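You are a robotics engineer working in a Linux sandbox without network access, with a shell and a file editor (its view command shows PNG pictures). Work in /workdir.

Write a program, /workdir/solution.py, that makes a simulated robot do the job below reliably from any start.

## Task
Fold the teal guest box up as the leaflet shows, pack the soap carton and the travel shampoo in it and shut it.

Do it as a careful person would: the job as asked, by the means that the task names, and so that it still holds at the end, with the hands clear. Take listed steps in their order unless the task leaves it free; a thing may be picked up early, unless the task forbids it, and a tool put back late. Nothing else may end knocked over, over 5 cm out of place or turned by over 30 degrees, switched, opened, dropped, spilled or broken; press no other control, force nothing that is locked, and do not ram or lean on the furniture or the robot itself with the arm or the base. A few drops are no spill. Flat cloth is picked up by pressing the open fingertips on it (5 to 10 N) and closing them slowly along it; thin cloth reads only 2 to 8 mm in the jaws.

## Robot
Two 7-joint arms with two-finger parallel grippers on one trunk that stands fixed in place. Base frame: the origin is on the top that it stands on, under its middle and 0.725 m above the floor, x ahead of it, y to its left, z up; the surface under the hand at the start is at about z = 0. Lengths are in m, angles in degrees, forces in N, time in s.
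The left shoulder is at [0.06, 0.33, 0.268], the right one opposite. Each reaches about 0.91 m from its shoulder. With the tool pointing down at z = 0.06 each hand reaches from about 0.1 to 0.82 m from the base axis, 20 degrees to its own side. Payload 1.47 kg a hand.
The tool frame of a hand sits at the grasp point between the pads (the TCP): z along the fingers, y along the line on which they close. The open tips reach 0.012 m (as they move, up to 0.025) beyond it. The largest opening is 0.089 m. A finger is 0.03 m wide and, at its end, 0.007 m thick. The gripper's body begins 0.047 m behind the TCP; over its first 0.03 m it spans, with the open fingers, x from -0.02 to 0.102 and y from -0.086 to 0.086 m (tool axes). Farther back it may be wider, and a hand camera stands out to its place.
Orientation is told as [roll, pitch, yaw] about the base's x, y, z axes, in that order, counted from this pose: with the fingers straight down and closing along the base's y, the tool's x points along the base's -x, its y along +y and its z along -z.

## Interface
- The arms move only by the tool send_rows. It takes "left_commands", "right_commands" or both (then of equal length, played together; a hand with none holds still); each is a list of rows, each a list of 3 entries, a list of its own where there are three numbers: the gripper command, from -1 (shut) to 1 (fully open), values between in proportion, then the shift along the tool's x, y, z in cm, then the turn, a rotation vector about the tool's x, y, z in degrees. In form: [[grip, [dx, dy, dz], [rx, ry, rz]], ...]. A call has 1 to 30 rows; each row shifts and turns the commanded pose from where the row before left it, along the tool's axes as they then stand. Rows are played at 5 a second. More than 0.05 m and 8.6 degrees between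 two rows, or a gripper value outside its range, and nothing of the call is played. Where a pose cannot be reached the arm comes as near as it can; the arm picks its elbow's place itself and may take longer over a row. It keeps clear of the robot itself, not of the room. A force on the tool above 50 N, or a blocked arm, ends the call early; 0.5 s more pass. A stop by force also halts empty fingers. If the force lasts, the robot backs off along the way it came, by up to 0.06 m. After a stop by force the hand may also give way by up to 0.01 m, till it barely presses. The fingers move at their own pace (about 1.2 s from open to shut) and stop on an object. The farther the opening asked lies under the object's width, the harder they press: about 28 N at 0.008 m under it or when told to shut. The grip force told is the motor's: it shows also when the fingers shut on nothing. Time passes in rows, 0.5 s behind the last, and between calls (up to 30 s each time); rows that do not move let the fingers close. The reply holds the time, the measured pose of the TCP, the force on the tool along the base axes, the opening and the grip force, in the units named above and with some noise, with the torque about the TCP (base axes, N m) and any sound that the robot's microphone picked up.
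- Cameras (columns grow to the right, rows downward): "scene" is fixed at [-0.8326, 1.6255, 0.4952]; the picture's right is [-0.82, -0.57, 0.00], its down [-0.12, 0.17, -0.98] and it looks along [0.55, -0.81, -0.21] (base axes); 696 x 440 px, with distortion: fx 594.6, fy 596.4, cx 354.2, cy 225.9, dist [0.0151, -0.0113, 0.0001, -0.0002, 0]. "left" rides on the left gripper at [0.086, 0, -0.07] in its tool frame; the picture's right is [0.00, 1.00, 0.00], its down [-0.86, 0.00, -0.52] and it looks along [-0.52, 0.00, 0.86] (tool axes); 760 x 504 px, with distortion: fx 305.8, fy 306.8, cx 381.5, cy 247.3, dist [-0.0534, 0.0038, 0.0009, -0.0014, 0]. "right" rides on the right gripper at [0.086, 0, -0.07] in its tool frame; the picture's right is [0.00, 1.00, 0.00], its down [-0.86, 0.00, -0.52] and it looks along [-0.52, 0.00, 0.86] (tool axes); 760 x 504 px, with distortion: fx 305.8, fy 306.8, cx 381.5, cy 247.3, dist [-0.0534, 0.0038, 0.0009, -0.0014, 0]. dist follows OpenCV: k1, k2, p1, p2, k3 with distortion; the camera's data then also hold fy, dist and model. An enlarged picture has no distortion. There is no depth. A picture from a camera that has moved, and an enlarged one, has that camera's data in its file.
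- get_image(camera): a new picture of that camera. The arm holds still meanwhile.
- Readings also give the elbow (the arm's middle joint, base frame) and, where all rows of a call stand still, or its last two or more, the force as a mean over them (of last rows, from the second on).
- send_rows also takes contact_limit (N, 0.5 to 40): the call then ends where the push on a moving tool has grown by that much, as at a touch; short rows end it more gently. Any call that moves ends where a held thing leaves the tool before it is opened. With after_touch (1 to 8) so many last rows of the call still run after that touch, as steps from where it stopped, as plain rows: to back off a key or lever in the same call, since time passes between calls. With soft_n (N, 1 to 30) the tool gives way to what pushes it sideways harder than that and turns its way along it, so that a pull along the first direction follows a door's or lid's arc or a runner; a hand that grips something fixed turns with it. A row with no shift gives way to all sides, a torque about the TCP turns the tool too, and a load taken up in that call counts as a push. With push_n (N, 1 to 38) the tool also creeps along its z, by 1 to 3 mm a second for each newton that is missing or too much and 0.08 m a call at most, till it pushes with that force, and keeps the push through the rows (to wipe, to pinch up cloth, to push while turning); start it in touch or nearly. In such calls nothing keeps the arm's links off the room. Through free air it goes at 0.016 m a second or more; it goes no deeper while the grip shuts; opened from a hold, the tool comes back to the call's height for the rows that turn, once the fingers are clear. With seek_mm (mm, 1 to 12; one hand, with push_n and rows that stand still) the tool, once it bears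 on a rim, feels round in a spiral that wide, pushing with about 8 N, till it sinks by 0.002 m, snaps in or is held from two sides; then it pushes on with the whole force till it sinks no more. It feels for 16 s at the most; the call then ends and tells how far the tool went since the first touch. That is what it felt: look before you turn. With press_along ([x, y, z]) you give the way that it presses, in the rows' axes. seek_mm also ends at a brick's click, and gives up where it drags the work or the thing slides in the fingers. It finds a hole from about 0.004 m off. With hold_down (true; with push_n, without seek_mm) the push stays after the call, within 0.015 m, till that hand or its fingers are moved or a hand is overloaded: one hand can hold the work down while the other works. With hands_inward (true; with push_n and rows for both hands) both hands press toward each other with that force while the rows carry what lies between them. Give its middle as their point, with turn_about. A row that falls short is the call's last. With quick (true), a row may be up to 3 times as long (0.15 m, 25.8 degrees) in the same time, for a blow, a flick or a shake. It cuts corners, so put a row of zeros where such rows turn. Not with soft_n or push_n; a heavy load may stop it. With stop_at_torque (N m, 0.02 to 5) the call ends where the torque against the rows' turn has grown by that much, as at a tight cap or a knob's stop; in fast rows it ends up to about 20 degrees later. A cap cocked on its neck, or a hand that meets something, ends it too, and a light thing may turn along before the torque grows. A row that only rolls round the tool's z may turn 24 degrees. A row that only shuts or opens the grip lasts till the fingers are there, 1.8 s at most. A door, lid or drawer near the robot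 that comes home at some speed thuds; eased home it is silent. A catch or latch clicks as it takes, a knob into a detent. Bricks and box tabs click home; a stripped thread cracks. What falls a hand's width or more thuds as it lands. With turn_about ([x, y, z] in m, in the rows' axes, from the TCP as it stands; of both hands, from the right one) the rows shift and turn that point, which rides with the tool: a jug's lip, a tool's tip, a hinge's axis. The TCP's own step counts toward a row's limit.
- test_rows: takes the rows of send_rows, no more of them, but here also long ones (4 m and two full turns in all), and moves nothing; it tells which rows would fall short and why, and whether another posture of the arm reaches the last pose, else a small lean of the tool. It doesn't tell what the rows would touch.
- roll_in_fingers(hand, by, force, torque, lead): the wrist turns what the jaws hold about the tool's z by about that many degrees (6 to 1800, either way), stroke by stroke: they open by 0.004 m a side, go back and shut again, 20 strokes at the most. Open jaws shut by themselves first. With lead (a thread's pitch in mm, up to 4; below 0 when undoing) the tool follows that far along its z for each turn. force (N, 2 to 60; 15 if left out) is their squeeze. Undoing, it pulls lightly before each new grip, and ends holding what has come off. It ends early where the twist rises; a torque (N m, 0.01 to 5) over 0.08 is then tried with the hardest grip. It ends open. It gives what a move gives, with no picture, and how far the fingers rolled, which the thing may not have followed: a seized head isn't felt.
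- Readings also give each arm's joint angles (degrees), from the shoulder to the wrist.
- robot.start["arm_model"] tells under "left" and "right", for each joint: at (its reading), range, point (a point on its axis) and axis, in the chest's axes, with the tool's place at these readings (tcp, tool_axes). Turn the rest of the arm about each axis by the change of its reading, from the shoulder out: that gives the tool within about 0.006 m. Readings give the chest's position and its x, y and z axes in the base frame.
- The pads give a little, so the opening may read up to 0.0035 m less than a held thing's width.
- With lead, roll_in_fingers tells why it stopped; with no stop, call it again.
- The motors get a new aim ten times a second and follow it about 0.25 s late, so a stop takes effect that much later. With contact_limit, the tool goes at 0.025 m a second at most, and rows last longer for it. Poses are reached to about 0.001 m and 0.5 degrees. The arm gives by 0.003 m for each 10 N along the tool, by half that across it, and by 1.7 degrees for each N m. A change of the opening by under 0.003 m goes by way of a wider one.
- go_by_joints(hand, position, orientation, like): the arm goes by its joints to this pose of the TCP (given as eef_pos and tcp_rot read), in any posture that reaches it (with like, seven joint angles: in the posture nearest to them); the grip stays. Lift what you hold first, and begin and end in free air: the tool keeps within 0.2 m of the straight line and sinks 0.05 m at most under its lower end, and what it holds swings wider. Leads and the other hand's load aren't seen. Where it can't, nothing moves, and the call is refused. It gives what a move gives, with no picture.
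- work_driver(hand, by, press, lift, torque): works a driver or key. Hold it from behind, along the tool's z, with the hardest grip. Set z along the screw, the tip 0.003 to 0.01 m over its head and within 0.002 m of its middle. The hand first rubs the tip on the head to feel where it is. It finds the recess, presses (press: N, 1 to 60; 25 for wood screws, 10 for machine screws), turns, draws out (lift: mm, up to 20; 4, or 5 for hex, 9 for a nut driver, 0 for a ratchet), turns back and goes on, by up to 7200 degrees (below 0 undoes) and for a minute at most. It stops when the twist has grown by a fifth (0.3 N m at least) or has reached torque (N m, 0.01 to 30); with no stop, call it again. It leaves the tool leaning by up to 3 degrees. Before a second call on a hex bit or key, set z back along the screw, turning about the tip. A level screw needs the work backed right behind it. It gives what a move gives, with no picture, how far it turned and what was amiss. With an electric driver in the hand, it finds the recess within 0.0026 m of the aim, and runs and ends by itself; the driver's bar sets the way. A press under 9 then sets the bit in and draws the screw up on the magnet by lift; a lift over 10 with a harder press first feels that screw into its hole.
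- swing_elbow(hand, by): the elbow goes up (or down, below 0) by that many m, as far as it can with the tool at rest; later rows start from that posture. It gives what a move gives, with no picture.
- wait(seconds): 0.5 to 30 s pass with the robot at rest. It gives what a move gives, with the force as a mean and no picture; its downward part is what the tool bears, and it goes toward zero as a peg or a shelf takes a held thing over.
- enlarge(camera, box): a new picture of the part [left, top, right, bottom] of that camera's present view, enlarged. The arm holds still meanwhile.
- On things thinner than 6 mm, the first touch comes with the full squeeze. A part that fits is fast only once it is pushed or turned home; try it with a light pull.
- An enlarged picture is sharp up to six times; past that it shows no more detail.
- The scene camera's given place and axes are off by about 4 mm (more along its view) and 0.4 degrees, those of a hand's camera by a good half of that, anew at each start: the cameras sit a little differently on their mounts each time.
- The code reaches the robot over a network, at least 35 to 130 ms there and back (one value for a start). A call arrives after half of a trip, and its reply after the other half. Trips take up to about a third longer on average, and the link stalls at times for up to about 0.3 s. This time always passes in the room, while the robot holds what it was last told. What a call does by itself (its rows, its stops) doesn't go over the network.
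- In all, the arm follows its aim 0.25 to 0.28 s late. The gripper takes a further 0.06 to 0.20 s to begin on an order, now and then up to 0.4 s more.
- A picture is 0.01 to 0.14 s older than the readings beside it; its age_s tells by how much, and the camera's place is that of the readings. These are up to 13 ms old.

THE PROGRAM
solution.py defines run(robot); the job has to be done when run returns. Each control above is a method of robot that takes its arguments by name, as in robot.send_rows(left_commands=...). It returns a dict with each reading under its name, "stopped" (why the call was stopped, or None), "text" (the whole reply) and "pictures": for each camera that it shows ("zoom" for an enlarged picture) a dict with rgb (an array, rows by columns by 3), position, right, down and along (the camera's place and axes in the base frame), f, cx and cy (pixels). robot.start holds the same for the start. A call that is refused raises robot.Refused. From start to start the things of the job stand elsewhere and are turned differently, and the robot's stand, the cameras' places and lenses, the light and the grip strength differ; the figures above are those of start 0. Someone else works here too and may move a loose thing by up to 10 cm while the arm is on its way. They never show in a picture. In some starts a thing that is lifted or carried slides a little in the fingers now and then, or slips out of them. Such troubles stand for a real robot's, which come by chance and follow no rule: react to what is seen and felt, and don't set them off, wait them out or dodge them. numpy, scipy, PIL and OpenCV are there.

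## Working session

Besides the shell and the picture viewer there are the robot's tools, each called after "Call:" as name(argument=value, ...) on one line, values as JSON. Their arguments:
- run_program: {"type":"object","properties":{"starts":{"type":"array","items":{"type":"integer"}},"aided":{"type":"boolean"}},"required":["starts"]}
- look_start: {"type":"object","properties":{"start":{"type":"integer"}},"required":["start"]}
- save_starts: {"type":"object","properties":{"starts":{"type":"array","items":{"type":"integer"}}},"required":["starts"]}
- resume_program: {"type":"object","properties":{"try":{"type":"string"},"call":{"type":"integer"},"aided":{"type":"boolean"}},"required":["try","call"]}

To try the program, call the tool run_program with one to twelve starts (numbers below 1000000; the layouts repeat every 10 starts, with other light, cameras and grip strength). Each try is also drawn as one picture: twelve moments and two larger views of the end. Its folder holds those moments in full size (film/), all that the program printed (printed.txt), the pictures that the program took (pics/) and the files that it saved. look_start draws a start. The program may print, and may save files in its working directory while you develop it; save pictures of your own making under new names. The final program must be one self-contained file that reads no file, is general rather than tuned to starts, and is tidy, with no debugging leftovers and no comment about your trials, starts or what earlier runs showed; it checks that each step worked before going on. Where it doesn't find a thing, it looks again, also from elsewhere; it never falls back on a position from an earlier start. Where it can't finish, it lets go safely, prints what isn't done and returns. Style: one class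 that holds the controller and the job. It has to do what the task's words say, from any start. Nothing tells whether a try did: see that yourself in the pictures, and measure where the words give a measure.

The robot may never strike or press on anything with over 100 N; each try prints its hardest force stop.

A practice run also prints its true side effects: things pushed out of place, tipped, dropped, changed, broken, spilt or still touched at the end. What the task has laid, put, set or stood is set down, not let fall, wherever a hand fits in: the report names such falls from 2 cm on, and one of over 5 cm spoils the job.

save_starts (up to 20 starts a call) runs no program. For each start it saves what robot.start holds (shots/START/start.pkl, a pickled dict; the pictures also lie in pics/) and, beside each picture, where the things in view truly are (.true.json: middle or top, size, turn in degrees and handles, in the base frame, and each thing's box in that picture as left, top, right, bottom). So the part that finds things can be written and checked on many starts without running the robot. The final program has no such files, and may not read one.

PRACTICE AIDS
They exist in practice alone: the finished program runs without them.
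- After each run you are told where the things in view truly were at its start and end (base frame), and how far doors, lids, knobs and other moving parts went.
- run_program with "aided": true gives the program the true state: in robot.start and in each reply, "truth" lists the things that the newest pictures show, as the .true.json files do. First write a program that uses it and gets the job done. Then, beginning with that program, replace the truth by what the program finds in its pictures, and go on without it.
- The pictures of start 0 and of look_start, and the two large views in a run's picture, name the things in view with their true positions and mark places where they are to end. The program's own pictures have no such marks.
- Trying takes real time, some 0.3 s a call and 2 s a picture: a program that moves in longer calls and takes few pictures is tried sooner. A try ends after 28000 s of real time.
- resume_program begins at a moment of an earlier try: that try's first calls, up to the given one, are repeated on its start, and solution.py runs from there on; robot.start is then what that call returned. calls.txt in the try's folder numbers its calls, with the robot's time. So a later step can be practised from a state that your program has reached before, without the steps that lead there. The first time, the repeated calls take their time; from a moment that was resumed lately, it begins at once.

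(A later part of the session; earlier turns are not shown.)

```bash
cd /workdir; grep -n "look .* lock_" /tmp/fake2/log.txt; n=$(grep "look .* lock_side" /tmp/fake2/log.txt | head -1 | awk '{print $2}'); BAD="$n" TH=0.012 python3 dev/fake.py 2 | tail -8; grep -h -A28 MISHAP /tmp/fake2/log.txt | cut -c1-100;  BAD="$((n+1))" TH=0.012 python3 dev/fake.py 2 | tail -8; grep -h -A28 MISHAP /tmp/fake2/log.txt | cut -c1-100
```

```text
246:   look 22 lock_side<lock_walls<set_up_walls
264:   look 23 lock_side<lock_walls<set_up_walls
273:   look 24 lock_walls<set_up_walls<do
The box is folded, packed and shut.
== 2 t= 16 38 87 160 344 476 551 634 662 calls 337 looks 38 cpu 12
   <pick soap right 1 -15 <carry left 0.0085 5 <pick soap right 1 0 <pick shampoo left 1 30 <pick shampoo left 1 0 drags 0
     travel<pick<move_away r crowd0 0.013
     travel<hold_down<pin_for r crowd0 0.026
     fold_flap<raise_a_handle<crease_front_wall l crowd8 0.016
     fold_flap<raise_a_handle<crease_front_wall hands -dist -0.008
     sweep_front_ear<crease_front_ears<do hands -dist -0.013
   <202> MISHAP the box does not look as it should
[203 403s] set_gap<hands_off<repeat r p=[ 0.257 -0.063  0.028] b=[-88.5  32.5  27.8] e=[0. 0. 0.]/0 
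[204 405s] rise<hands_off<repeat l p=[0.29  0.113 0.22 ] b=[ 88.2  -0.  220.4] e=[ 0.  0. -0.]/0 F=[
[205 407s] rise<hands_off<repeat r p=[ 0.257 -0.063  0.22 ] b=[-88.5  32.5 220.4] e=[0. 0. 0.]/0 F=[
[206 408s] travel<survey<repeat r p=[ 0.3  -0.16  0.24] b=[-185.  -10.  240.] e=[0. 0. 0.]/0 F=[0. 0
[207 409s] travel<survey<repeat l p=[0.3  0.16 0.24] b=[135. -10. 240.] e=[ 0. -0. -0.]/0 F=[0. 0. 0
[208 412s] travel<survey<repeat l p=[0.29 0.14 0.22] b=[115.    0.  220.4] e=[ 0. -0. -0.]/0 F=[0. 0
   <route right [0.001]
[209 415s] by_joints<travel<survey r p=[ 0.29 -0.14  0.24] b=[-165.   -0.  240.] e=[0. 0. 0.]/0 F=[0
[210 416s] travel<survey<repeat r p=[ 0.29 -0.14  0.22] b=[-165.    -0.   220.4] e=[0. 0. 0.]/0 F=[0
   (210) survey at [ 0.29   0.025 90.   ] FR=81 BA=89 LI=-40 fe+=90 be+=90 o+=90 r+=90 i+=90 fe-=88 
[211 419s] travel<mend<lock_walls l p=[0.29  0.113 0.082] b=[88.2  0.  82. ] e=[ 0. -0.  0.]/0 F=[0.
[212 423s] mend<lock_walls<repeat l p=[0.29  0.113 0.012] b=[88.2  0.  12. ] e=[ 0. -0.  0.]/0 F=[0.
[213 425s] stroke_down<mend<lock_walls l p=[0.29  0.113 0.012] b=[88.2  0.  12. ] e=[ 0. -0.  0.]/0 
[214 427s] stroke_down<mend<lock_walls l p=[0.29  0.113 0.022] b=[88.2  0.  22. ] e=[ 0. -0.  0.]/0 
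[215 429s] stroke_down<mend<lock_walls l p=[0.29  0.113 0.01 ] b=[88.2  0.  10. ] e=[ 0. -0.  0.]/0 
[216 430s] set_gap<let_go<stroke_down l p=[0.29  0.113 0.01 ] b=[88.2  0.  10. ] e=[ 0. -0.  0.]/0 F
[217 432s] let_go<stroke_down<mend l p=[0.29  0.113 0.07 ] b=[88.2  0.  70. ] e=[ 0. -0.  0.]/0 F=[0
[218 432s] rise<travel<press_rim l p=[0.29  0.113 0.08 ] b=[88.2  0.  80. ] e=[ 0. -0.  0.]/0 F=[0. 
[219 436s] travel<press_rim<press_home l p=[0.29  0.113 0.068] b=[88.  0. 68.] e=[ 0. -0.  0.]/0 F=[
[220 438s] press_rim<press_home<mend l p=[0.29  0.113 0.053] b=[88.  0. 53.] e=[ 0. -0.  0.]/0 F=[0.
[221 439s] rise<travel<press_rim l p=[0.29  0.113 0.08 ] b=[88.  0. 80.] e=[ 0. -0.  0.]/0 F=[0. 0. 
[222 440s] travel<press_rim<lock_walls l p=[0.29  0.113 0.068] b=[88.  0. 68.] e=[ 0. -0.  0.]/0 F=[
[223 442s] press_rim<lock_walls<repeat l p=[0.29  0.113 0.053] b=[88.  0. 53.] e=[ 0. -0.  0.]/0 F=[
   <route right [0.001]
[224 446s] by_joints<travel<roll_side r p=[ 0.29  -0.105  0.133] b=[-129.7   -0.   133.2] e=[0. 0. 0
[225 447s] travel<roll_side<lock_side r p=[ 0.29  -0.105  0.053] b=[-129.7   -0.    53.2] e=[0. 0. 0
[226 451s] roll_side<lock_side<lock_walls r p=[ 0.29  -0.051  0.066] b=[-75.8  -0.   66.3] e=[ 0.  0
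[227 458s] roll_side<lock_side<lock_walls r p=[ 0.29  -0.058  0.012] b=[-82.5  -0.   12. ] e=[ 0.  0
The box is folded, packed and shut.
== 2 t= 16 38 87 160 344 476 551 633 661 calls 334 looks 38 cpu 13
   <pick soap right 1 -15 <carry left 0.0085 5 <pick soap right 1 0 <pick shampoo left 1 30 <pick shampoo left 1 0 drags 0
     travel<pick<move_away r crowd0 0.013
     travel<hold_down<pin_for r crowd0 0.026
     fold_flap<raise_a_handle<crease_front_wall l crowd8 0.016
     fold_flap<raise_a_handle<crease_front_wall hands -dist -0.008
     sweep_front_ear<crease_front_ears<do hands -dist -0.013
   <218> MISHAP the box does not look as it should
[219 438s] rise<hands_off<repeat l p=[0.29  0.113 0.219] b=[ 88.   -0.  219.4] e=[ 0.  0. -0.]/0 F=[
[220 440s] rise<hands_off<repeat r p=[ 0.29  -0.063  0.219] b=[-88.2  -0.  219.4] e=[0. 0. 0.]/0 F=[
[221 441s] travel<survey<repeat r p=[ 0.29  -0.063  0.219] b=[-88.2  -0.  219.4] e=[0. 0. 0.]/0 F=[0
   <route right [0.001]
[222 443s] by_joints<travel<survey r p=[ 0.3  -0.16  0.24] b=[-185.  -10.  240.] e=[0. 0. 0.]/0 F=[0
[223 446s] travel<survey<repeat l p=[0.3  0.16 0.24] b=[135. -10. 240.] e=[ 0. -0. -0.]/0 F=[0. 0. 0
[224 449s] travel<survey<repeat l p=[0.29  0.14  0.219] b=[115.    0.  219.4] e=[ 0. -0. -0.]/0 F=[0
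   <route right [0.001]
[225 452s] by_joints<travel<survey r p=[ 0.29 -0.14  0.24] b=[-165.   -0.  240.] e=[0. 0. 0.]/0 F=[0
[226 453s] travel<survey<repeat r p=[ 0.29  -0.14   0.219] b=[-165.    -0.   219.4] e=[0. 0. 0.]/0 F
   (226) survey at [ 0.29   0.025 90.   ] FR=84 BA=88 LI=-40 fe+=90 be+=90 o+=90 r+=90 i+=90 fe-=90 
[227 456s] travel<mend<lock_walls r p=[ 0.29  -0.063  0.082] b=[-88.2  -0.   82. ] e=[0. 0. 0.]/0 F=
[228 460s] mend<lock_walls<repeat r p=[ 0.29  -0.063  0.012] b=[-88.2  -0.   12. ] e=[0. 0. 0.]/0 F=
[229 462s] stroke_down<mend<lock_walls r p=[ 0.29  -0.063  0.012] b=[-88.2  -0.   12. ] e=[0. 0. 0.]
[230 464s] stroke_down<mend<lock_walls r p=[ 0.29  -0.063  0.022] b=[-88.2  -0.   22. ] e=[0. 0. 0.]
[231 466s] stroke_down<mend<lock_walls r p=[ 0.29  -0.063  0.01 ] b=[-88.2  -0.   10. ] e=[0. 0. 0.]
[232 467s] set_gap<let_go<stroke_down r p=[ 0.29  -0.063  0.01 ] b=[-88.2  -0.   10. ] e=[0. 0. 0.]/
[233 468s] let_go<stroke_down<mend r p=[ 0.29  -0.063  0.07 ] b=[-88.2  -0.   70. ] e=[0. 0. 0.]/0 F
[234 469s] rise<travel<press_rim r p=[ 0.29  -0.063  0.08 ] b=[-88.2  -0.   80. ] e=[ 0.  0. -0.]/0 
[235 472s] travel<press_rim<press_home r p=[ 0.29  -0.063  0.068] b=[-88.  -0.  68.] e=[0. 0. 0.]/0 
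[236 475s] press_rim<press_home<mend r p=[ 0.29  -0.063  0.053] b=[-88.  -0.  53.] e=[0. 0. 0.]/0 F=
[237 476s] lock_walls<repeat<set_up_walls l p=[0.29  0.14  0.269] b=[115.    0.  269.4] e=[ 0. -0. -
[237 476s] lock_walls<repeat<set_up_walls r p=[ 0.29  -0.063  0.103] b=[-88.  -0. 103.] e=[0. 0. 0.]
   look 24 lock_walls<set_up_walls<do
   <237> DONE set up and lock the walls
   <test right [ 0.29  -0.345  0.091] ok
   <test right [ 0.29  -0.345  0.011] ok
   <way soap ('right', 1, 0) 0.01
```

Call:
run_program(starts=[200,201,202,203,204,205,206,207,208,209,211,219], aided=true)

```text
start 200: the program ran to its end; ended at 772 s after 424 calls; force stops 0; side effects: none; picture: runs/043_start200/film.png
truly, at the start (base frame, m): teal guest box middle [0.079, 0.174, 0.001], turned -95.0 degrees; soap carton middle [0.087, 0.579, 0.012], turned -83.0 degrees; teal guest box inside top [0.083, 0.173, 0.002], turned -95.0 degrees; travel shampoo middle [0.196, -0.111, 0.011], turned 179.0 degrees; teal guest box tuck flap middle [0.335, 0.153, 0.001], turned to -0.0 degrees (shut 90.0, open 0.0); leaflet middle [0.484, 0.3, 0.133], turned -74.0 degrees; teal guest box right lid wing middle [0.246, 0.056, 0.001], turned to 0.0 degrees (shut 90.0, open 0.0); teal guest box lid middle [0.252, 0.16, 0.001], turned to -0.0 degrees (shut 90.0, open 0.0); teal guest box right back ear middle [0.155, 0.053, 0.001], turned to 0.0 degrees (shut 90.0, open 0.0); teal guest box left lid wing middle [0.262, 0.264, 0.001], turned to 0.0 degrees (shut 90.0, open 0.0); teal guest box back wall middle [0.166, 0.167, 0.001], turned to -0.0 degrees (shut 90.0, open 0.0); teal guest box left back ear middle [0.173, 0.281, 0.001], turned to 0.0 degrees (shut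 90.0, open 0.0)
truly, at the end (base frame, m): teal guest box middle [0.269, 0.116, 0.001], turned 176.0 degrees; teal guest box lid middle [0.269, 0.112, 0.057], turned to 94.4 degrees (shut 90.0, open 0.0); teal guest box front wall middle [0.273, 0.175, 0.03], turned to 87.8 degrees (shut 90.0, open 0.0); teal guest box tuck flap middle [0.273, 0.171, 0.029], turned to 84.8 degrees (shut 90.0, open 0.0); teal guest box left wall top middle [0.358, 0.11, 0.059], turned to 87.5 degrees (shut 90.0, open 0.0); teal guest box back wall middle [0.265, 0.056, 0.03], turned to 87.6 degrees (shut 90.0, open 0.0); teal guest box right wall top middle [0.181, 0.122, 0.059], turned to 87.6 degrees (shut 90.0, open 0.0); teal guest box left lid wing middle [0.351, 0.108, 0.035], turned to 90.9 degrees (shut 90.0, open 0.0); teal guest box right lid wing middle [0.187, 0.119, 0.035], turned to 90.6 degrees (shut 90.0, open 0.0); teal guest box left back ear middle [0.355, 0.076, 0.03], turned to 89.5 degrees (shut 90.0, open 0.0); teal guest box left inner wall middle [0.355, 0.11, 0.031], turned to 91.8 degrees (shut 90.0, open 0.0); teal guest box right inner wall middle [0.184, 0.122, 0.031], turned to 91.7 degrees (shut 90.0, open 0.0); teal guest box left outer wall middle [0.36, 0.109, 0.03], turned to 89.5 degrees (shut 90.0, open 0.0); teal guest box right front ear middle [0.183, 0.156, 0.029], turned to 89.5 degrees (shut 90.0, open 0.0); teal guest box right outer wall middle [0.178, 0.122, 0.03], turned to 89.5 degrees (shut 90.0, open 0.0); leaflet middle [0.487, 0.3, 0.133], turned -75.0 degrees
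truly, parts that move: teal guest box tuck flap turns from 90 (shut) to 0 (open) degrees: -0 at the start, -1.3 to 106.6 on the way, 84.8 at the end; teal guest box right lid wing turns from 90 (shut) to 0 (open) degrees: 0 at the start, 0 to 172 on the way, 90.6 at the end; teal guest box lid turns from 90 (shut) to 0 (open) degrees: -0 at the start, -49 to 94.4 on the way, 94.4 at the end; teal guest box right back ear turns from 90 (shut) to 0 (open) degrees: 0 at the start, 0 to 162.5 on the way, 89.5 at the end; teal guest box left lid wing turns from 90 (shut) to 0 (open) degrees: 0 at the start, 0 to 172 on the way, 90.9 at the end; teal guest box back wall turns from 90 (shut) to 0 (open) degrees: -0 at the start, -0.1 to 89.6 on the way, 87.6 at the end; teal guest box left back ear turns from 90 (shut) to 0 (open) degrees: 0 at the start, 0 to 161.6 on the way, 89.5 at the end; teal guest box right inner wall turns from 90 (shut) to 0 (open) degrees: 0 at the start, -0.3 to 116.4 on the way, 91.7 at the end
[300 538s] press_rim<press_home<lock_side l p=[0.2 1.6, 15.1] w=61.7 j=[ 13 -16  33 159  15  36 124]  heard: click, click
[309 565s] stroke_down<roll_side<lock_side r p=[ 0 ] row 5 (right hand): the held thing left the tool heard: click, click
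The box is folded, packed and shut.

start 201: the program ran to its end; ended at 706 s after 376 calls; force stops 0; side effects: none; picture: runs/043_start201/film.png
truly, at the start (base frame, m): teal guest box middle [0.199, 0.208, 0.001], turned 73.0 degrees; soap carton middle [0.16, -0.071, 0.012], turned 161.0 degrees; teal guest box inside top [0.195, 0.209, 0.002], turned 73.0 degrees; travel shampoo middle [0.102, 0.669, 0.011], turned 112.0 degrees; teal guest box left front ear middle [0.246, 0.074, 0.001], turned to -0.0 degrees (shut 90.0, open 0.0); teal guest box front wall middle [0.282, 0.182, 0.001], turned to 0.0 degrees (shut 90.0, open 0.0); teal guest box right front ear middle [0.315, 0.292, 0.001], turned to -0.0 degrees (shut 90.0, open 0.0); teal guest box left outer wall middle [0.163, 0.094, 0.001], turned to -0.0 degrees (shut 90.0, open 0.0); teal guest box left wall top middle [0.153, 0.064, 0.001], turned to 0.0 degrees (shut 90.0, open 0.0); teal guest box left inner wall middle [0.144, 0.034, 0.001], turned to 0.0 degrees (shut 90.0, open 0.0)
truly, at the end (base frame, m): teal guest box middle [0.27, 0.119, 0.001], turned 175.0 degrees; teal guest box lid middle [0.27, 0.116, 0.057], turned to 94.1 degrees (shut 90.0, open 0.0); teal guest box front wall middle [0.275, 0.178, 0.03], turned to 87.8 degrees (shut 90.0, open 0.0); teal guest box tuck flap middle [0.274, 0.174, 0.029], turned to 85.1 degrees (shut 90.0, open 0.0); teal guest box back wall middle [0.265, 0.059, 0.03], turned to 88.0 degrees (shut 90.0, open 0.0); teal guest box left wall top middle [0.358, 0.111, 0.059], turned to 87.6 degrees (shut 90.0, open 0.0); teal guest box right wall top middle [0.181, 0.126, 0.059], turned to 89.3 degrees (shut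 90.0, open 0.0); teal guest box left lid wing middle [0.352, 0.11, 0.035], turned to 90.7 degrees (shut 90.0, open 0.0); teal guest box left back ear middle [0.355, 0.078, 0.029], turned to 89.5 degrees (shut 90.0, open 0.0); teal guest box left inner wall middle [0.355, 0.112, 0.031], turned to 91.7 degrees (shut 90.0, open 0.0); teal guest box right inner wall middle [0.184, 0.126, 0.031], turned to 90.0 degrees (shut 90.0, open 0.0); teal guest box left outer wall middle [0.361, 0.111, 0.03], turned to 89.5 degrees (shut 90.0, open 0.0); teal guest box right outer wall middle [0.179, 0.126, 0.03], turned to 89.5 degrees (shut 90.0, open 0.0)
truly, parts that move: teal guest box left front ear turns from 90 (shut) to 0 (open) degrees: -0 at the start, -48.6 to 171.2 on the way, 89.5 at the end; teal guest box front wall turns from 90 (shut) to 0 (open) degrees: 0 at the start, 0 to 156.7 on the way, 87.8 at the end; teal guest box right front ear turns from 90 (shut) to 0 (open) degrees: -0 at the start, -48.6 to 169.6 on the way, 89.5 at the end; teal guest box left outer wall turns from 90 (shut) to 0 (open) degrees: -0 at the start, -0.1 to 90.5 on the way, 89.5 at the end; teal guest box left wall top turns from 90 (shut) to 0 (open) degrees: 0 at the start, -3.6 to 94.1 on the way, 87.6 at the end; teal guest box left inner wall turns from 90 (shut) to 0 (open) degrees: 0 at the start, 0 to 100.9 on the way, 91.7 at the end; teal guest box left back ear turns from 90 (shut) to 0 (open) degrees: 0 at the start, 0 to 160.6 on the way, 89.5 at the end; teal guest box right outer wall turns from 90 (shut) to 0 (open) degrees: -0 at the start, -0 to 92 on the way, 89.5 at the end
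[263 484s] press_rim<press_home<lock_side l p=[0.2 2.2, 15.3] w=61.1 j=[ 20 -13  25 157  10  35 124]  heard: click, click
[273 512s] stroke_down<roll_side<lock_side r p=[ 0 ] w=6.7 O=[1 1 2] j=[-26   3  74 153  -8  27  57]  heard: click, click
The box is folded, packed and shut.

start 202: the program ran to its end; ended at 842 s after 494 calls; force stops 2, the hardest at 50 N; side effects: none; picture: runs/043_start202/film.png
truly, at the start (base frame, m): teal guest box middle [0.145, 0.098, 0.001], turned 108.0 degrees; soap carton middle [0.165, -0.169, 0.012], turned -92.0 degrees; teal guest box inside top [0.141, 0.097, 0.002], turned 108.0 degrees; travel shampoo middle [0.163, 0.458, 0.011], turned -7.0 degrees; teal guest box left front ear middle [0.262, 0.016, 0.001], turned to -0.0 degrees (shut 90.0, open 0.0); teal guest box front wall middle [0.227, 0.125, 0.001], turned to 0.0 degrees (shut 90.0, open 0.0); teal guest box left outer wall middle [0.182, -0.016, 0.001], turned to -0.0 degrees (shut 90.0, open 0.0); teal guest box left wall top middle [0.191, -0.046, 0.001], turned to -0.0 degrees (shut 90.0, open 0.0); teal guest box left inner wall middle [0.201, -0.075, 0.001], turned to 0.0 degrees (shut 90.0, open 0.0); teal guest box right front ear middle [0.191, 0.233, 0.001], turned to -0.0 degrees (shut 90.0, open 0.0); teal guest box left back ear middle [0.098, -0.037, 0.001], turned to 0.0 degrees (shut 90.0, open 0.0); teal guest box right outer wall middle [0.107, 0.212, 0.001], turned to -0.0 degrees (shut 90.0, open 0.0); teal guest box back wall middle [0.061, 0.071, 0.001], turned to -0.0 degrees (shut 90.0, open 0.0); teal guest box right wall top middle [0.098, 0.242, 0.001], turned to 0.0 degrees (shut 90.0, open 0.0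)
truly, at the end (base frame, m): teal guest box middle [0.269, 0.117, 0.001], turned 176.0 degrees; teal guest box lid middle [0.269, 0.111, 0.057], turned to 97.4 degrees (shut 90.0, open 0.0); teal guest box front wall middle [0.273, 0.177, 0.03], turned to 87.4 degrees (shut 90.0, open 0.0); teal guest box tuck flap middle [0.273, 0.171, 0.029], turned to 81.4 degrees (shut 90.0, open 0.0); teal guest box back wall middle [0.265, 0.056, 0.03], turned to 84.6 degrees (shut 90.0, open 0.0); teal guest box left wall top middle [0.358, 0.111, 0.059], turned to 88.2 degrees (shut 90.0, open 0.0); teal guest box right wall top middle [0.181, 0.124, 0.059], turned to 88.1 degrees (shut 90.0, open 0.0); teal guest box left lid wing middle [0.351, 0.106, 0.035], turned to 91.2 degrees (shut 90.0, open 0.0); teal guest box left back ear middle [0.355, 0.076, 0.031], turned to 89.5 degrees (shut 90.0, open 0.0); teal guest box right back ear middle [0.178, 0.088, 0.031], turned to 89.5 degrees (shut 90.0, open 0.0); teal guest box right front ear middle [0.183, 0.157, 0.03], turned to 89.5 degrees (shut 90.0, open 0.0); teal guest box left inner wall middle [0.355, 0.111, 0.031], turned to 91.1 degrees (shut 90.0, open 0.0); teal guest box right inner wall middle [0.183, 0.123, 0.031], turned to 91.2 degrees (shut 90.0, open 0.0); teal guest box left outer wall middle [0.36, 0.111, 0.03], turned to 89.5 degrees (shut 90.0, open 0.0); teal guest box right outer wall middle [0.178, 0.124, 0.03], turned to 89.5 degrees (shut 90.0, open 0.0)
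truly, parts that move: teal guest box left front ear turns from 90 (shut) to 0 (open) degrees: -0 at the start, -43 to 168.6 on the way, 89.5 at the end; teal guest box front wall turns from 90 (shut) to 0 (open) degrees: 0 at the start, 0 to 155 on the way, 87.4 at the end; teal guest box left outer wall turns from 90 (shut) to 0 (open) degrees: -0 at the start, -0.1 to 90.6 on the way, 89.5 at the end; teal guest box left wall top turns from 90 (shut) to 0 (open) degrees: -0 at the start, -3.8 to 97.2 on the way, 88.2 at the end; teal guest box left inner wall turns from 90 (shut) to 0 (open) degrees: 0 at the start, 0 to 105.1 on the way, 91.1 at the end; teal guest box right front ear turns from 90 (shut) to 0 (open) degrees: -0 at the start, -43 to 171.3 on the way, 89.5 at the end; teal guest box left back ear turns from 90 (shut) to 0 (open) degrees: 0 at the start, 0 to 160.7 on the way, 89.5 at the end; teal guest box right outer wall turns from 90 (shut) to 0 (open) degrees: -0 at the start, -0.1 to 90.5 on the way, 89.5 at the end
[53 83s] lever<fold_flap<crease_once l p=[0.275 0. 0] row 9 (right hand): the force on the tool passed its limit at 50 N 
Looking again: the box does not look as it should.
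[199 329s] touch_down<lever<fold_flap l p=[ 0.288  08] row 3 (left hand): the force on the tool passed its limit at 50 N 
[353 604s] press_rim<press_home<lock_side l p=[0.2 2.3, 13.3] w=66.8 j=[ 14 -14  32 158  13  35 122]  heard: click, click
[370 641s] press_rim<press_home<lock_side r p=[ 0. 2.1, 16.7] w=61.5 j=[-24 -27  77 151  41  44 111]  heard: click, click
The box is folded, packed and shut.

start 203: the program ran to its end; ended at 882 s after 535 calls; force stops 0; side effects: none; picture: runs/043_start203/film.png
truly, at the start (base frame, m): teal guest box middle [0.128, -0.163, 0.001], turned -92.0 degrees; soap carton middle [0.096, 0.171, 0.012], turned 100.0 degrees; teal guest box inside top [0.132, -0.163, 0.002], turned -92.0 degrees; travel shampoo middle [0.166, -0.51, 0.011], turned -158.0 degrees; leaflet middle [0.517, -0.159, 0.133], turned -93.0 degrees; teal guest box tuck flap middle [0.385, -0.173, 0.001], turned to -0.0 degrees (shut 90.0, open 0.0); teal guest box left lid wing middle [0.307, -0.066, 0.001], turned to 0.0 degrees (shut 90.0, open 0.0); teal guest box lid middle [0.301, -0.17, 0.001], turned to -0.0 degrees (shut 90.0, open 0.0); teal guest box left back ear middle [0.218, -0.052, 0.001], turned to 0.0 degrees (shut 90.0, open 0.0); teal guest box right lid wing middle [0.299, -0.274, 0.001], turned to 0.0 degrees (shut 90.0, open 0.0); teal guest box back wall middle [0.215, -0.167, 0.001], turned to -0.0 degrees (shut 90.0, open 0.0); teal guest box left outer wall middle [0.132, -0.043, 0.001], turned to -0.0 degrees (shut 90.0, open 0.0); teal guest box right back ear middle [0.209, -0.281, 0.001], turned to 0.0 degrees (shut 90.0, open 0.0); teal guest box left wall top middle [0.134, -0.012, 0.001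], turned to 0.0 degrees (shut 90.0, open 0.0); teal guest box left inner wall middle [0.135, 0.019, 0.001], turned to 0.0 degrees (shut 90.0, open 0.0)
truly, at the end (base frame, m): teal guest box middle [0.27, -0.117, 0.001], turned 5.0 degrees; teal guest box lid middle [0.269, -0.113, 0.057], turned to 94.7 degrees (shut 90.0, open 0.0); teal guest box front wall middle [0.274, -0.177, 0.03], turned to 87.5 degrees (shut 90.0, open 0.0); teal guest box tuck flap middle [0.274, -0.172, 0.029], turned to 84.5 degrees (shut 90.0, open 0.0); teal guest box back wall middle [0.265, -0.058, 0.03], turned to 87.4 degrees (shut 90.0, open 0.0); teal guest box right wall top middle [0.358, -0.11, 0.059], turned to 87.1 degrees (shut 90.0, open 0.0); teal guest box left wall top middle [0.181, -0.124, 0.059], turned to 87.4 degrees (shut 90.0, open 0.0); teal guest box right lid wing middle [0.351, -0.108, 0.035], turned to 90.4 degrees (shut 90.0, open 0.0); teal guest box left lid wing middle [0.187, -0.121, 0.035], turned to 90.9 degrees (shut 90.0, open 0.0); teal guest box right back ear middle [0.355, -0.076, 0.03], turned to 89.5 degrees (shut 90.0, open 0.0); teal guest box right inner wall middle [0.355, -0.11, 0.031], turned to 92.2 degrees (shut 90.0, open 0.0); teal guest box left inner wall middle [0.184, -0.124, 0.031], turned to 91.8 degrees (shut 90.0, open 0.0); teal guest box right outer wall middle [0.36, -0.11, 0.03], turned to 89.5 degrees (shut 90.0, open 0.0); teal guest box left outer wall middle [0.179, -0.125, 0.03], turned to 89.5 degrees (shut 90.0, open 0.0); leaflet middle [0.517, -0.159, 0.133], turned -93.0 degrees
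truly, parts that move: teal guest box tuck flap turns from 90 (shut) to 0 (open) degrees: -0 at the start, -1.9 to 105.7 on the way, 84.5 at the end; teal guest box left lid wing turns from 90 (shut) to 0 (open) degrees: 0 at the start, 0 to 172 on the way, 90.9 at the end; teal guest box lid turns from 90 (shut) to 0 (open) degrees: -0 at the start, -49 to 94.7 on the way, 94.7 at the end; teal guest box left back ear turns from 90 (shut) to 0 (open) degrees: 0 at the start, 0 to 162 on the way, 89.5 at the end; teal guest box right lid wing turns from 90 (shut) to 0 (open) degrees: 0 at the start, 0 to 172 on the way, 90.4 at the end; teal guest box back wall turns from 90 (shut) to 0 (open) degrees: -0 at the start, -0 to 89.1 on the way, 87.4 at the end; teal guest box left outer wall turns from 90 (shut) to 0 (open) degrees: -0 at the start, -0.1 to 91.4 on the way, 89.5 at the end; teal guest box right back ear turns from 90 (shut) to 0 (open) degrees: 0 at the start, 0 to 159.9 on the way, 89.5 at the end
Looking again: a finger came down on the soap.
Looking again: the left arm did not get where it was sent.
[346 565s] press_rim<press_home<lock_side r p=[ 0. 2.0, 14.6] w=62.4 j=[ 12 -15  33 158  14  36 122]  heard: click, click
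[355 590s] stroke_down<roll_side<lock_side l p=[0. =6.5 O=[ 0  1 13] j=[-29   4  77 153  -9  27  56]  heard: click, click
Looking again: the soap has slipped from the fingers.
Looking again: the box does not look as it should.
The box is folded, packed and shut.

start 204: the program ran to its end; ended at 749 s after 451 calls; force stops 1, the hardest at 50 N; side effects: none; picture: runs/043_start204/film.png
truly, at the start (base frame, m): teal guest box middle [0.18, 0.03, 0.001], turned 27.0 degrees; soap carton middle [0.208, 0.438, 0.012], turned -126.0 degrees; teal guest box inside top [0.178, 0.033, 0.002], turned 27.0 degrees; travel shampoo middle [0.084, -0.207, 0.011], turned 169.0 degrees; teal guest box right front ear middle [0.32, 0.004, 0.001], turned to -0.0 degrees (shut 90.0, open 0.0); teal guest box right wall top middle [0.315, 0.098, 0.001], turned to 0.0 degrees (shut 90.0, open 0.0); teal guest box right inner wall middle [0.342, 0.111, 0.001], turned to 0.0 degrees (shut 90.0, open 0.0); teal guest box right outer wall middle [0.287, 0.084, 0.001], turned to -0.0 degrees (shut 90.0, open 0.0); teal guest box front wall middle [0.219, -0.048, 0.001], turned to 0.0 degrees (shut 90.0, open 0.0); teal guest box right back ear middle [0.243, 0.158, 0.001], turned to 0.0 degrees (shut 90.0, open 0.0); teal guest box left front ear middle [0.116, -0.098, 0.001], turned to -0.0 degrees (shut 90.0, open 0.0); leaflet middle [0.454, 0.299, 0.133], turned -80.0 degrees; teal guest box back wall middle [0.14, 0.108, 0.001], turned to -0.0 degrees (shut 90.0, open 0.0); teal guest box left outer wall middle [0.073, -0.024, 0.001], turned to -0.0 degrees (shut 90.0, open 0.0)
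truly, at the end (base frame, m): teal guest box middle [0.273, 0.118, 0.001], turned 177.0 degrees; teal guest box lid middle [0.273, 0.116, 0.057], turned to 93.3 degrees (shut 90.0, open 0.0); teal guest box front wall middle [0.276, 0.178, 0.03], turned to 87.7 degrees (shut 90.0, open 0.0); teal guest box tuck flap middle [0.276, 0.174, 0.029], turned to 86.0 degrees (shut 90.0, open 0.0); teal guest box back wall middle [0.27, 0.059, 0.03], turned to 88.7 degrees (shut 90.0, open 0.0); teal guest box right wall top middle [0.184, 0.123, 0.059], turned to 87.1 degrees (shut 90.0, open 0.0); teal guest box left wall top middle [0.361, 0.114, 0.059], turned to 88.3 degrees (shut 90.0, open 0.0); teal guest box right lid wing middle [0.191, 0.121, 0.035], turned to 90.6 degrees (shut 90.0, open 0.0); teal guest box left lid wing middle [0.355, 0.113, 0.035], turned to 91.1 degrees (shut 90.0, open 0.0); teal guest box right inner wall middle [0.187, 0.123, 0.031], turned to 92.2 degrees (shut 90.0, open 0.0); teal guest box left inner wall middle [0.359, 0.114, 0.031], turned to 91.0 degrees (shut 90.0, open 0.0); teal guest box right outer wall middle [0.182, 0.123, 0.03], turned to 89.5 degrees (shut 90.0, open 0.0); teal guest box left outer wall middle [0.364, 0.114, 0.03], turned to 89.5 degrees (shut 90.0, open 0.0); leaflet middle [0.454, 0.299, 0.133], turned -80.0 degrees
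truly, parts that move: teal guest box right front ear turns from 90 (shut) to 0 (open) degrees: -0 at the start, -9.8 to 171.5 on the way, 89.5 at the end; teal guest box right wall top turns from 90 (shut) to 0 (open) degrees: 0 at the start, -3.6 to 98 on the way, 87.1 at the end; teal guest box right inner wall turns from 90 (shut) to 0 (open) degrees: 0 at the start, 0 to 117 on the way, 92.2 at the end; teal guest box right outer wall turns from 90 (shut) to 0 (open) degrees: -0 at the start, -0 to 90.5 on the way, 89.5 at the end; teal guest box front wall turns from 90 (shut) to 0 (open) degrees: 0 at the start, -0.1 to 153.9 on the way, 87.7 at the end; teal guest box right back ear turns from 90 (shut) to 0 (open) degrees: 0 at the start, 0 to 161.8 on the way, 89.5 at the end; teal guest box left front ear turns from 90 (shut) to 0 (open) degrees: -0 at the start, -22.3 to 168.3 on the way, 89.5 at the end; teal guest box back wall turns from 90 (shut) to 0 (open) degrees: -0 at the start, -0.1 to 89.7 on the way, 88.7 at the end
[54 45s] rise<travel<travel r p=[ 0.134 -0.215  0. the arm would meet the robot's body; short by 0.014 m and 0.0 degrees)
[168 230s] touch_down<lever<fold_flap l p=[ 0.284  10] row 3 (left hand): the force on the tool passed its limit at 50 N 
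[317 507s] press_rim<press_home<lock_side l p=[0.2 2.4, 15.2] w=61.5 j=[ 23 -15  23 159  10  35 127]  heard: click, click
[327 534s] stroke_down<roll_side<lock_side r p=[ 0 ] row 5 (right hand): the held thing left the tool heard: click, click
The box is folded, packed and shut.

start 205: the program ran to its end; ended at 962 s after 577 calls; force stops 1, the hardest at 50 N; side effects: none; picture: runs/043_start205/film.png
truly, at the start (base frame, m): teal guest box middle [0.153, -0.119, 0.001], turned -97.0 degrees; soap carton middle [0.199, -0.556, 0.012], turned -81.0 degrees; teal guest box inside top [0.157, -0.12, 0.002], turned -97.0 degrees; travel shampoo middle [0.109, 0.173, 0.011], turned 95.0 degrees; teal guest box left lid wing middle [0.341, -0.039, 0.001], turned to 0.0 degrees (shut 90.0, open 0.0); teal guest box tuck flap middle [0.408, -0.153, 0.001], turned to -0.0 degrees (shut 90.0, open 0.0); teal guest box lid middle [0.325, -0.142, 0.001], turned to -0.0 degrees (shut 90.0, open 0.0); teal guest box left back ear middle [0.253, -0.017, 0.001], turned to 0.0 degrees (shut 90.0, open 0.0); teal guest box back wall middle [0.24, -0.131, 0.001], turned to -0.0 degrees (shut 90.0, open 0.0); teal guest box right lid wing middle [0.314, -0.246, 0.001], turned to 0.0 degrees (shut 90.0, open 0.0); teal guest box left outer wall middle [0.168, 0.0, 0.001], turned to -0.0 degrees (shut 90.0, open 0.0); teal guest box right back ear middle [0.223, -0.244, 0.001], turned to 0.0 degrees (shut 90.0, open 0.0); teal guest box left wall top middle [0.172, 0.031, 0.001], turned to 0.0 degrees (shut 90.0, open 0.0); teal guest box left inner wall middle [0.176, 0.061, 0.001], turned to 0.0 degrees (shut 90.0, open 0.0); teal guest box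 right inner wall middle [0.129, -0.3, 0.001], turned to 0.0 degrees (shut 90.0, open 0.0); teal guest box right wall top middle [0.133, -0.269, 0.001], turned to -0.0 degrees (shut 90.0, open 0.0)
truly, at the end (base frame, m): teal guest box middle [0.269, -0.118, 0.001], turned 4.0 degrees; teal guest box lid middle [0.269, -0.115, 0.057], turned to 93.9 degrees (shut 90.0, open 0.0); teal guest box front wall middle [0.273, -0.177, 0.03], turned to 87.6 degrees (shut 90.0, open 0.0); teal guest box tuck flap middle [0.273, -0.173, 0.029], turned to 85.3 degrees (shut 90.0, open 0.0); teal guest box back wall middle [0.265, -0.058, 0.03], turned to 88.2 degrees (shut 90.0, open 0.0); teal guest box right wall top middle [0.358, -0.111, 0.059], turned to 88.7 degrees (shut 90.0, open 0.0); teal guest box left wall top middle [0.181, -0.124, 0.059], turned to 89.8 degrees (shut 90.0, open 0.0); teal guest box right lid wing middle [0.351, -0.11, 0.035], turned to 90.2 degrees (shut 90.0, open 0.0); teal guest box right back ear middle [0.355, -0.078, 0.029], turned to 89.5 degrees (shut 90.0, open 0.0); teal guest box right inner wall middle [0.355, -0.111, 0.031], turned to 90.6 degrees (shut 90.0, open 0.0); teal guest box left inner wall middle [0.183, -0.124, 0.031], turned to 89.8 degrees (shut 90.0, open 0.0); teal guest box right outer wall middle [0.36, -0.111, 0.03], turned to 89.5 degrees (shut 90.0, open 0.0); teal guest box left outer wall middle [0.178, -0.124, 0.03], turned to 89.5 degrees (shut 90.0, open 0.0)
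truly, parts that move: teal guest box left lid wing turns from 90 (shut) to 0 (open) degrees: 0 at the start, 0 to 172 on the way, 90.8 at the end; teal guest box tuck flap turns from 90 (shut) to 0 (open) degrees: -0 at the start, -0.6 to 107.5 on the way, 85.3 at the end; teal guest box lid turns from 90 (shut) to 0 (open) degrees: -0 at the start, -49.9 to 93.9 on the way, 93.9 at the end; teal guest box left back ear turns from 90 (shut) to 0 (open) degrees: 0 at the start, 0 to 163 on the way, 89.5 at the end; teal guest box back wall turns from 90 (shut) to 0 (open) degrees: -0 at the start, -1.3 to 90.7 on the way, 88.2 at the end; teal guest box right lid wing turns from 90 (shut) to 0 (open) degrees: 0 at the start, 0 to 172 on the way, 90.2 at the end; teal guest box left outer wall turns from 90 (shut) to 0 (open) degrees: -0 at the start, -0.1 to 92.1 on the way, 89.5 at the end; teal guest box right back ear turns from 90 (shut) to 0 (open) degrees: 0 at the start, 0 to 160.7 on the way, 89.5 at the end
[23 28s] travel<pick<move_away r p=[0.119 0.139 0. 5: the arm would meet the other arm; short by 0.013 m and 7.0 degrees)
Looking again: the right arm did not get where it was sent.
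[214 324s] touch_down<lever<fold_flap l p=[ 0.284  00] row 3 (left hand): the force on the tool passed its limit at 50 N 
Looking again: the box does not look as it should.
Looking again: the fingers caught on the rim.
[448 737s] stroke_down<roll_side<lock_side r p=[ 0 =6.7 O=[-2  2  1] j=[  4  -4  39 159   6  25  37]  heard: click, click
[468 778s] stroke_down<roll_side<lock_side l p=[0. ] w=6.3 O=[0 1 4] j=[-18   6  65 151 -13  27  59]  heard: click, click
The box is folded, packed and shut.

start 206: the program ran to its end; ended at 893 s after 529 calls; force stops 5, the hardest at 50 N; side effects: none; picture: runs/043_start206/film.png
truly, at the start (base frame, m): teal guest box middle [0.191, -0.068, 0.001], turned 137.0 degrees; teal guest box inside top [0.188, -0.071, 0.002], turned 137.0 degrees; travel shampoo middle [0.064, -0.527, 0.011], turned 125.0 degrees; leaflet middle [0.515, -0.14, 0.133], turned -94.0 degrees; teal guest box left front ear middle [0.333, -0.082, 0.001], turned to -0.0 degrees (shut 90.0, open 0.0); teal guest box left inner wall middle [0.325, -0.192, 0.001], turned to 0.0 degrees (shut 90.0, open 0.0); teal guest box left wall top middle [0.302, -0.171, 0.001], turned to 0.0 degrees (shut 90.0, open 0.0); teal guest box left outer wall middle [0.279, -0.15, 0.001], turned to -0.0 degrees (shut 90.0, open 0.0); teal guest box front wall middle [0.25, -0.004, 0.001], turned to 0.0 degrees (shut 90.0, open 0.0); teal guest box left back ear middle [0.216, -0.209, 0.001], turned to 0.0 degrees (shut 90.0, open 0.0); teal guest box back wall middle [0.131, -0.133, 0.001], turned to -0.0 degrees (shut 90.0, open 0.0); teal guest box right front ear middle [0.165, 0.072, 0.001], turned to -0.0 degrees (shut 90.0, open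 0.0)
truly, at the end (base frame, m): teal guest box middle [0.269, -0.111, 0.001], turned 5.0 degrees; teal guest box lid middle [0.269, -0.106, 0.057], turned to 95.7 degrees (shut 90.0, open 0.0); teal guest box front wall middle [0.274, -0.17, 0.03], turned to 89.5 degrees (shut 90.0, open 0.0); teal guest box tuck flap middle [0.274, -0.165, 0.029], turned to 83.4 degrees (shut 90.0, open 0.0); teal guest box left wall top middle [0.181, -0.118, 0.059], turned to 87.7 degrees (shut 90.0, open 0.0); teal guest box back wall middle [0.265, -0.051, 0.03], turned to 86.3 degrees (shut 90.0, open 0.0); teal guest box right wall top middle [0.358, -0.104, 0.059], turned to 87.5 degrees (shut 90.0, open 0.0); teal guest box left lid wing middle [0.187, -0.114, 0.035], turned to 90.6 degrees (shut 90.0, open 0.0); teal guest box right lid wing middle [0.351, -0.101, 0.035], turned to 90.1 degrees (shut 90.0, open 0.0); teal guest box left inner wall middle [0.184, -0.118, 0.031], turned to 91.6 degrees (shut 90.0, open 0.0); teal guest box right back ear middle [0.355, -0.07, 0.03], turned to 89.5 degrees (shut 90.0, open 0.0); teal guest box right inner wall middle [0.355, -0.104, 0.031], turned to 91.8 degrees (shut 90.0, open 0.0); teal guest box left outer wall middle [0.179, -0.119, 0.03], turned to 89.5 degrees (shut 90.0, open 0.0); teal guest box right outer wall middle [0.36, -0.104, 0.03], turned to 89.5 degrees (shut 90.0, open 0.0); leaflet middle [0.515, -0.14, 0.133], turned -94.0 degrees
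truly, parts that move: teal guest box left front ear turns from 90 (shut) to 0 (open) degrees: -0 at the start, -72.3 to 170.1 on the way, 89.5 at the end; teal guest box left inner wall turns from 90 (shut) to 0 (open) degrees: 0 at the start, 0 to 101.2 on the way, 91.6 at the end; teal guest box left wall top turns from 90 (shut) to 0 (open) degrees: 0 at the start, -3.3 to 96.6 on the way, 87.7 at the end; teal guest box left outer wall turns from 90 (shut) to 0 (open) degrees: -0 at the start, -0.1 to 90.6 on the way, 89.5 at the end; teal guest box front wall turns from 90 (shut) to 0 (open) degrees: 0 at the start, 0 to 163 on the way, 89.5 at the end; teal guest box left back ear turns from 90 (shut) to 0 (open) degrees: 0 at the start, 0 to 163.7 on the way, 89.5 at the end; teal guest box back wall turns from 90 (shut) to 0 (open) degrees: -0 at the start, -0.1 to 89 on the way, 86.3 at the end; teal guest box right front ear turns from 90 (shut) to 0 (open) degrees: -0 at the start, -72.3 to 166.4 on the way, 89.5 at the end
[157 257s] touch_down<lever<fold_flap l p=[ 0.287  99] row 3 (left hand): the force on the tool passed its limit at 50 N 
[280 450s] crease_rim<repeat<crease_side_flaps r p 38] row 2 (left hand): the force on the tool passed its limit at 50 N 
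[284 458s] crease_rim<repeat<crease_side_flaps r p 38] row 3 (left hand): the force on the tool passed its limit at 50 N 
[287 462s] crease_rim<repeat<crease_side_flaps r p 40] row 5 (left hand): the force on the tool passed its limit at 50 N 
[290 467s] crease_rim<repeat<crease_side_flaps r p 43] row 7 (left hand): the force on the tool passed its limit at 50 N 
[321 540s] stroke_down<roll_side<lock_side r p=[ 0 , 0.1, 6.4] w=6.6 j=[ 35  -5   8 160   1  24  42]  heard: click, click
[338 577s] stroke_down<roll_side<lock_side l p=[0. =6.7 O=[ 1 -1  2] j=[-24   7  72 151 -16  28  55]  heard: click, click
Looking again: the box does not look as it should.
The box is folded, packed and shut.

start 207: the program ran to its end; ended at 696 s after 379 calls; force stops 0; side effects: none; picture: runs/043_start207/film.png
truly, at the start (base frame, m): teal guest box middle [0.161, -0.031, 0.001], turned 97.0 degrees; soap carton middle [0.205, -0.251, 0.014], turned 101.0 degrees; teal guest box inside top [0.157, -0.031, 0.002], turned 97.0 degrees; travel shampoo middle [0.242, 0.413, 0.011], turned 156.0 degrees; teal guest box left front ear middle [0.26, -0.134, 0.001], turned to -0.0 degrees (shut 90.0, open 0.0); teal guest box front wall middle [0.248, -0.021, 0.001], turned to 0.0 degrees (shut 90.0, open 0.0); teal guest box left wall top middle [0.178, -0.181, 0.001], turned to -0.0 degrees (shut 90.0, open 0.0); teal guest box left outer wall middle [0.175, -0.15, 0.001], turned to 0.0 degrees (shut 90.0, open 0.0); teal guest box left inner wall middle [0.182, -0.212, 0.001], turned to -0.0 degrees (shut 90.0, open 0.0); teal guest box right front ear middle [0.233, 0.093, 0.001], turned to -0.0 degrees (shut 90.0, open 0.0); teal guest box left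 back ear middle [0.089, -0.154, 0.001], turned to -0.0 degrees (shut 90.0, open 0.0); teal guest box back wall middle [0.074, -0.041, 0.001], turned to -0.0 degrees (shut 90.0, open 0.0)
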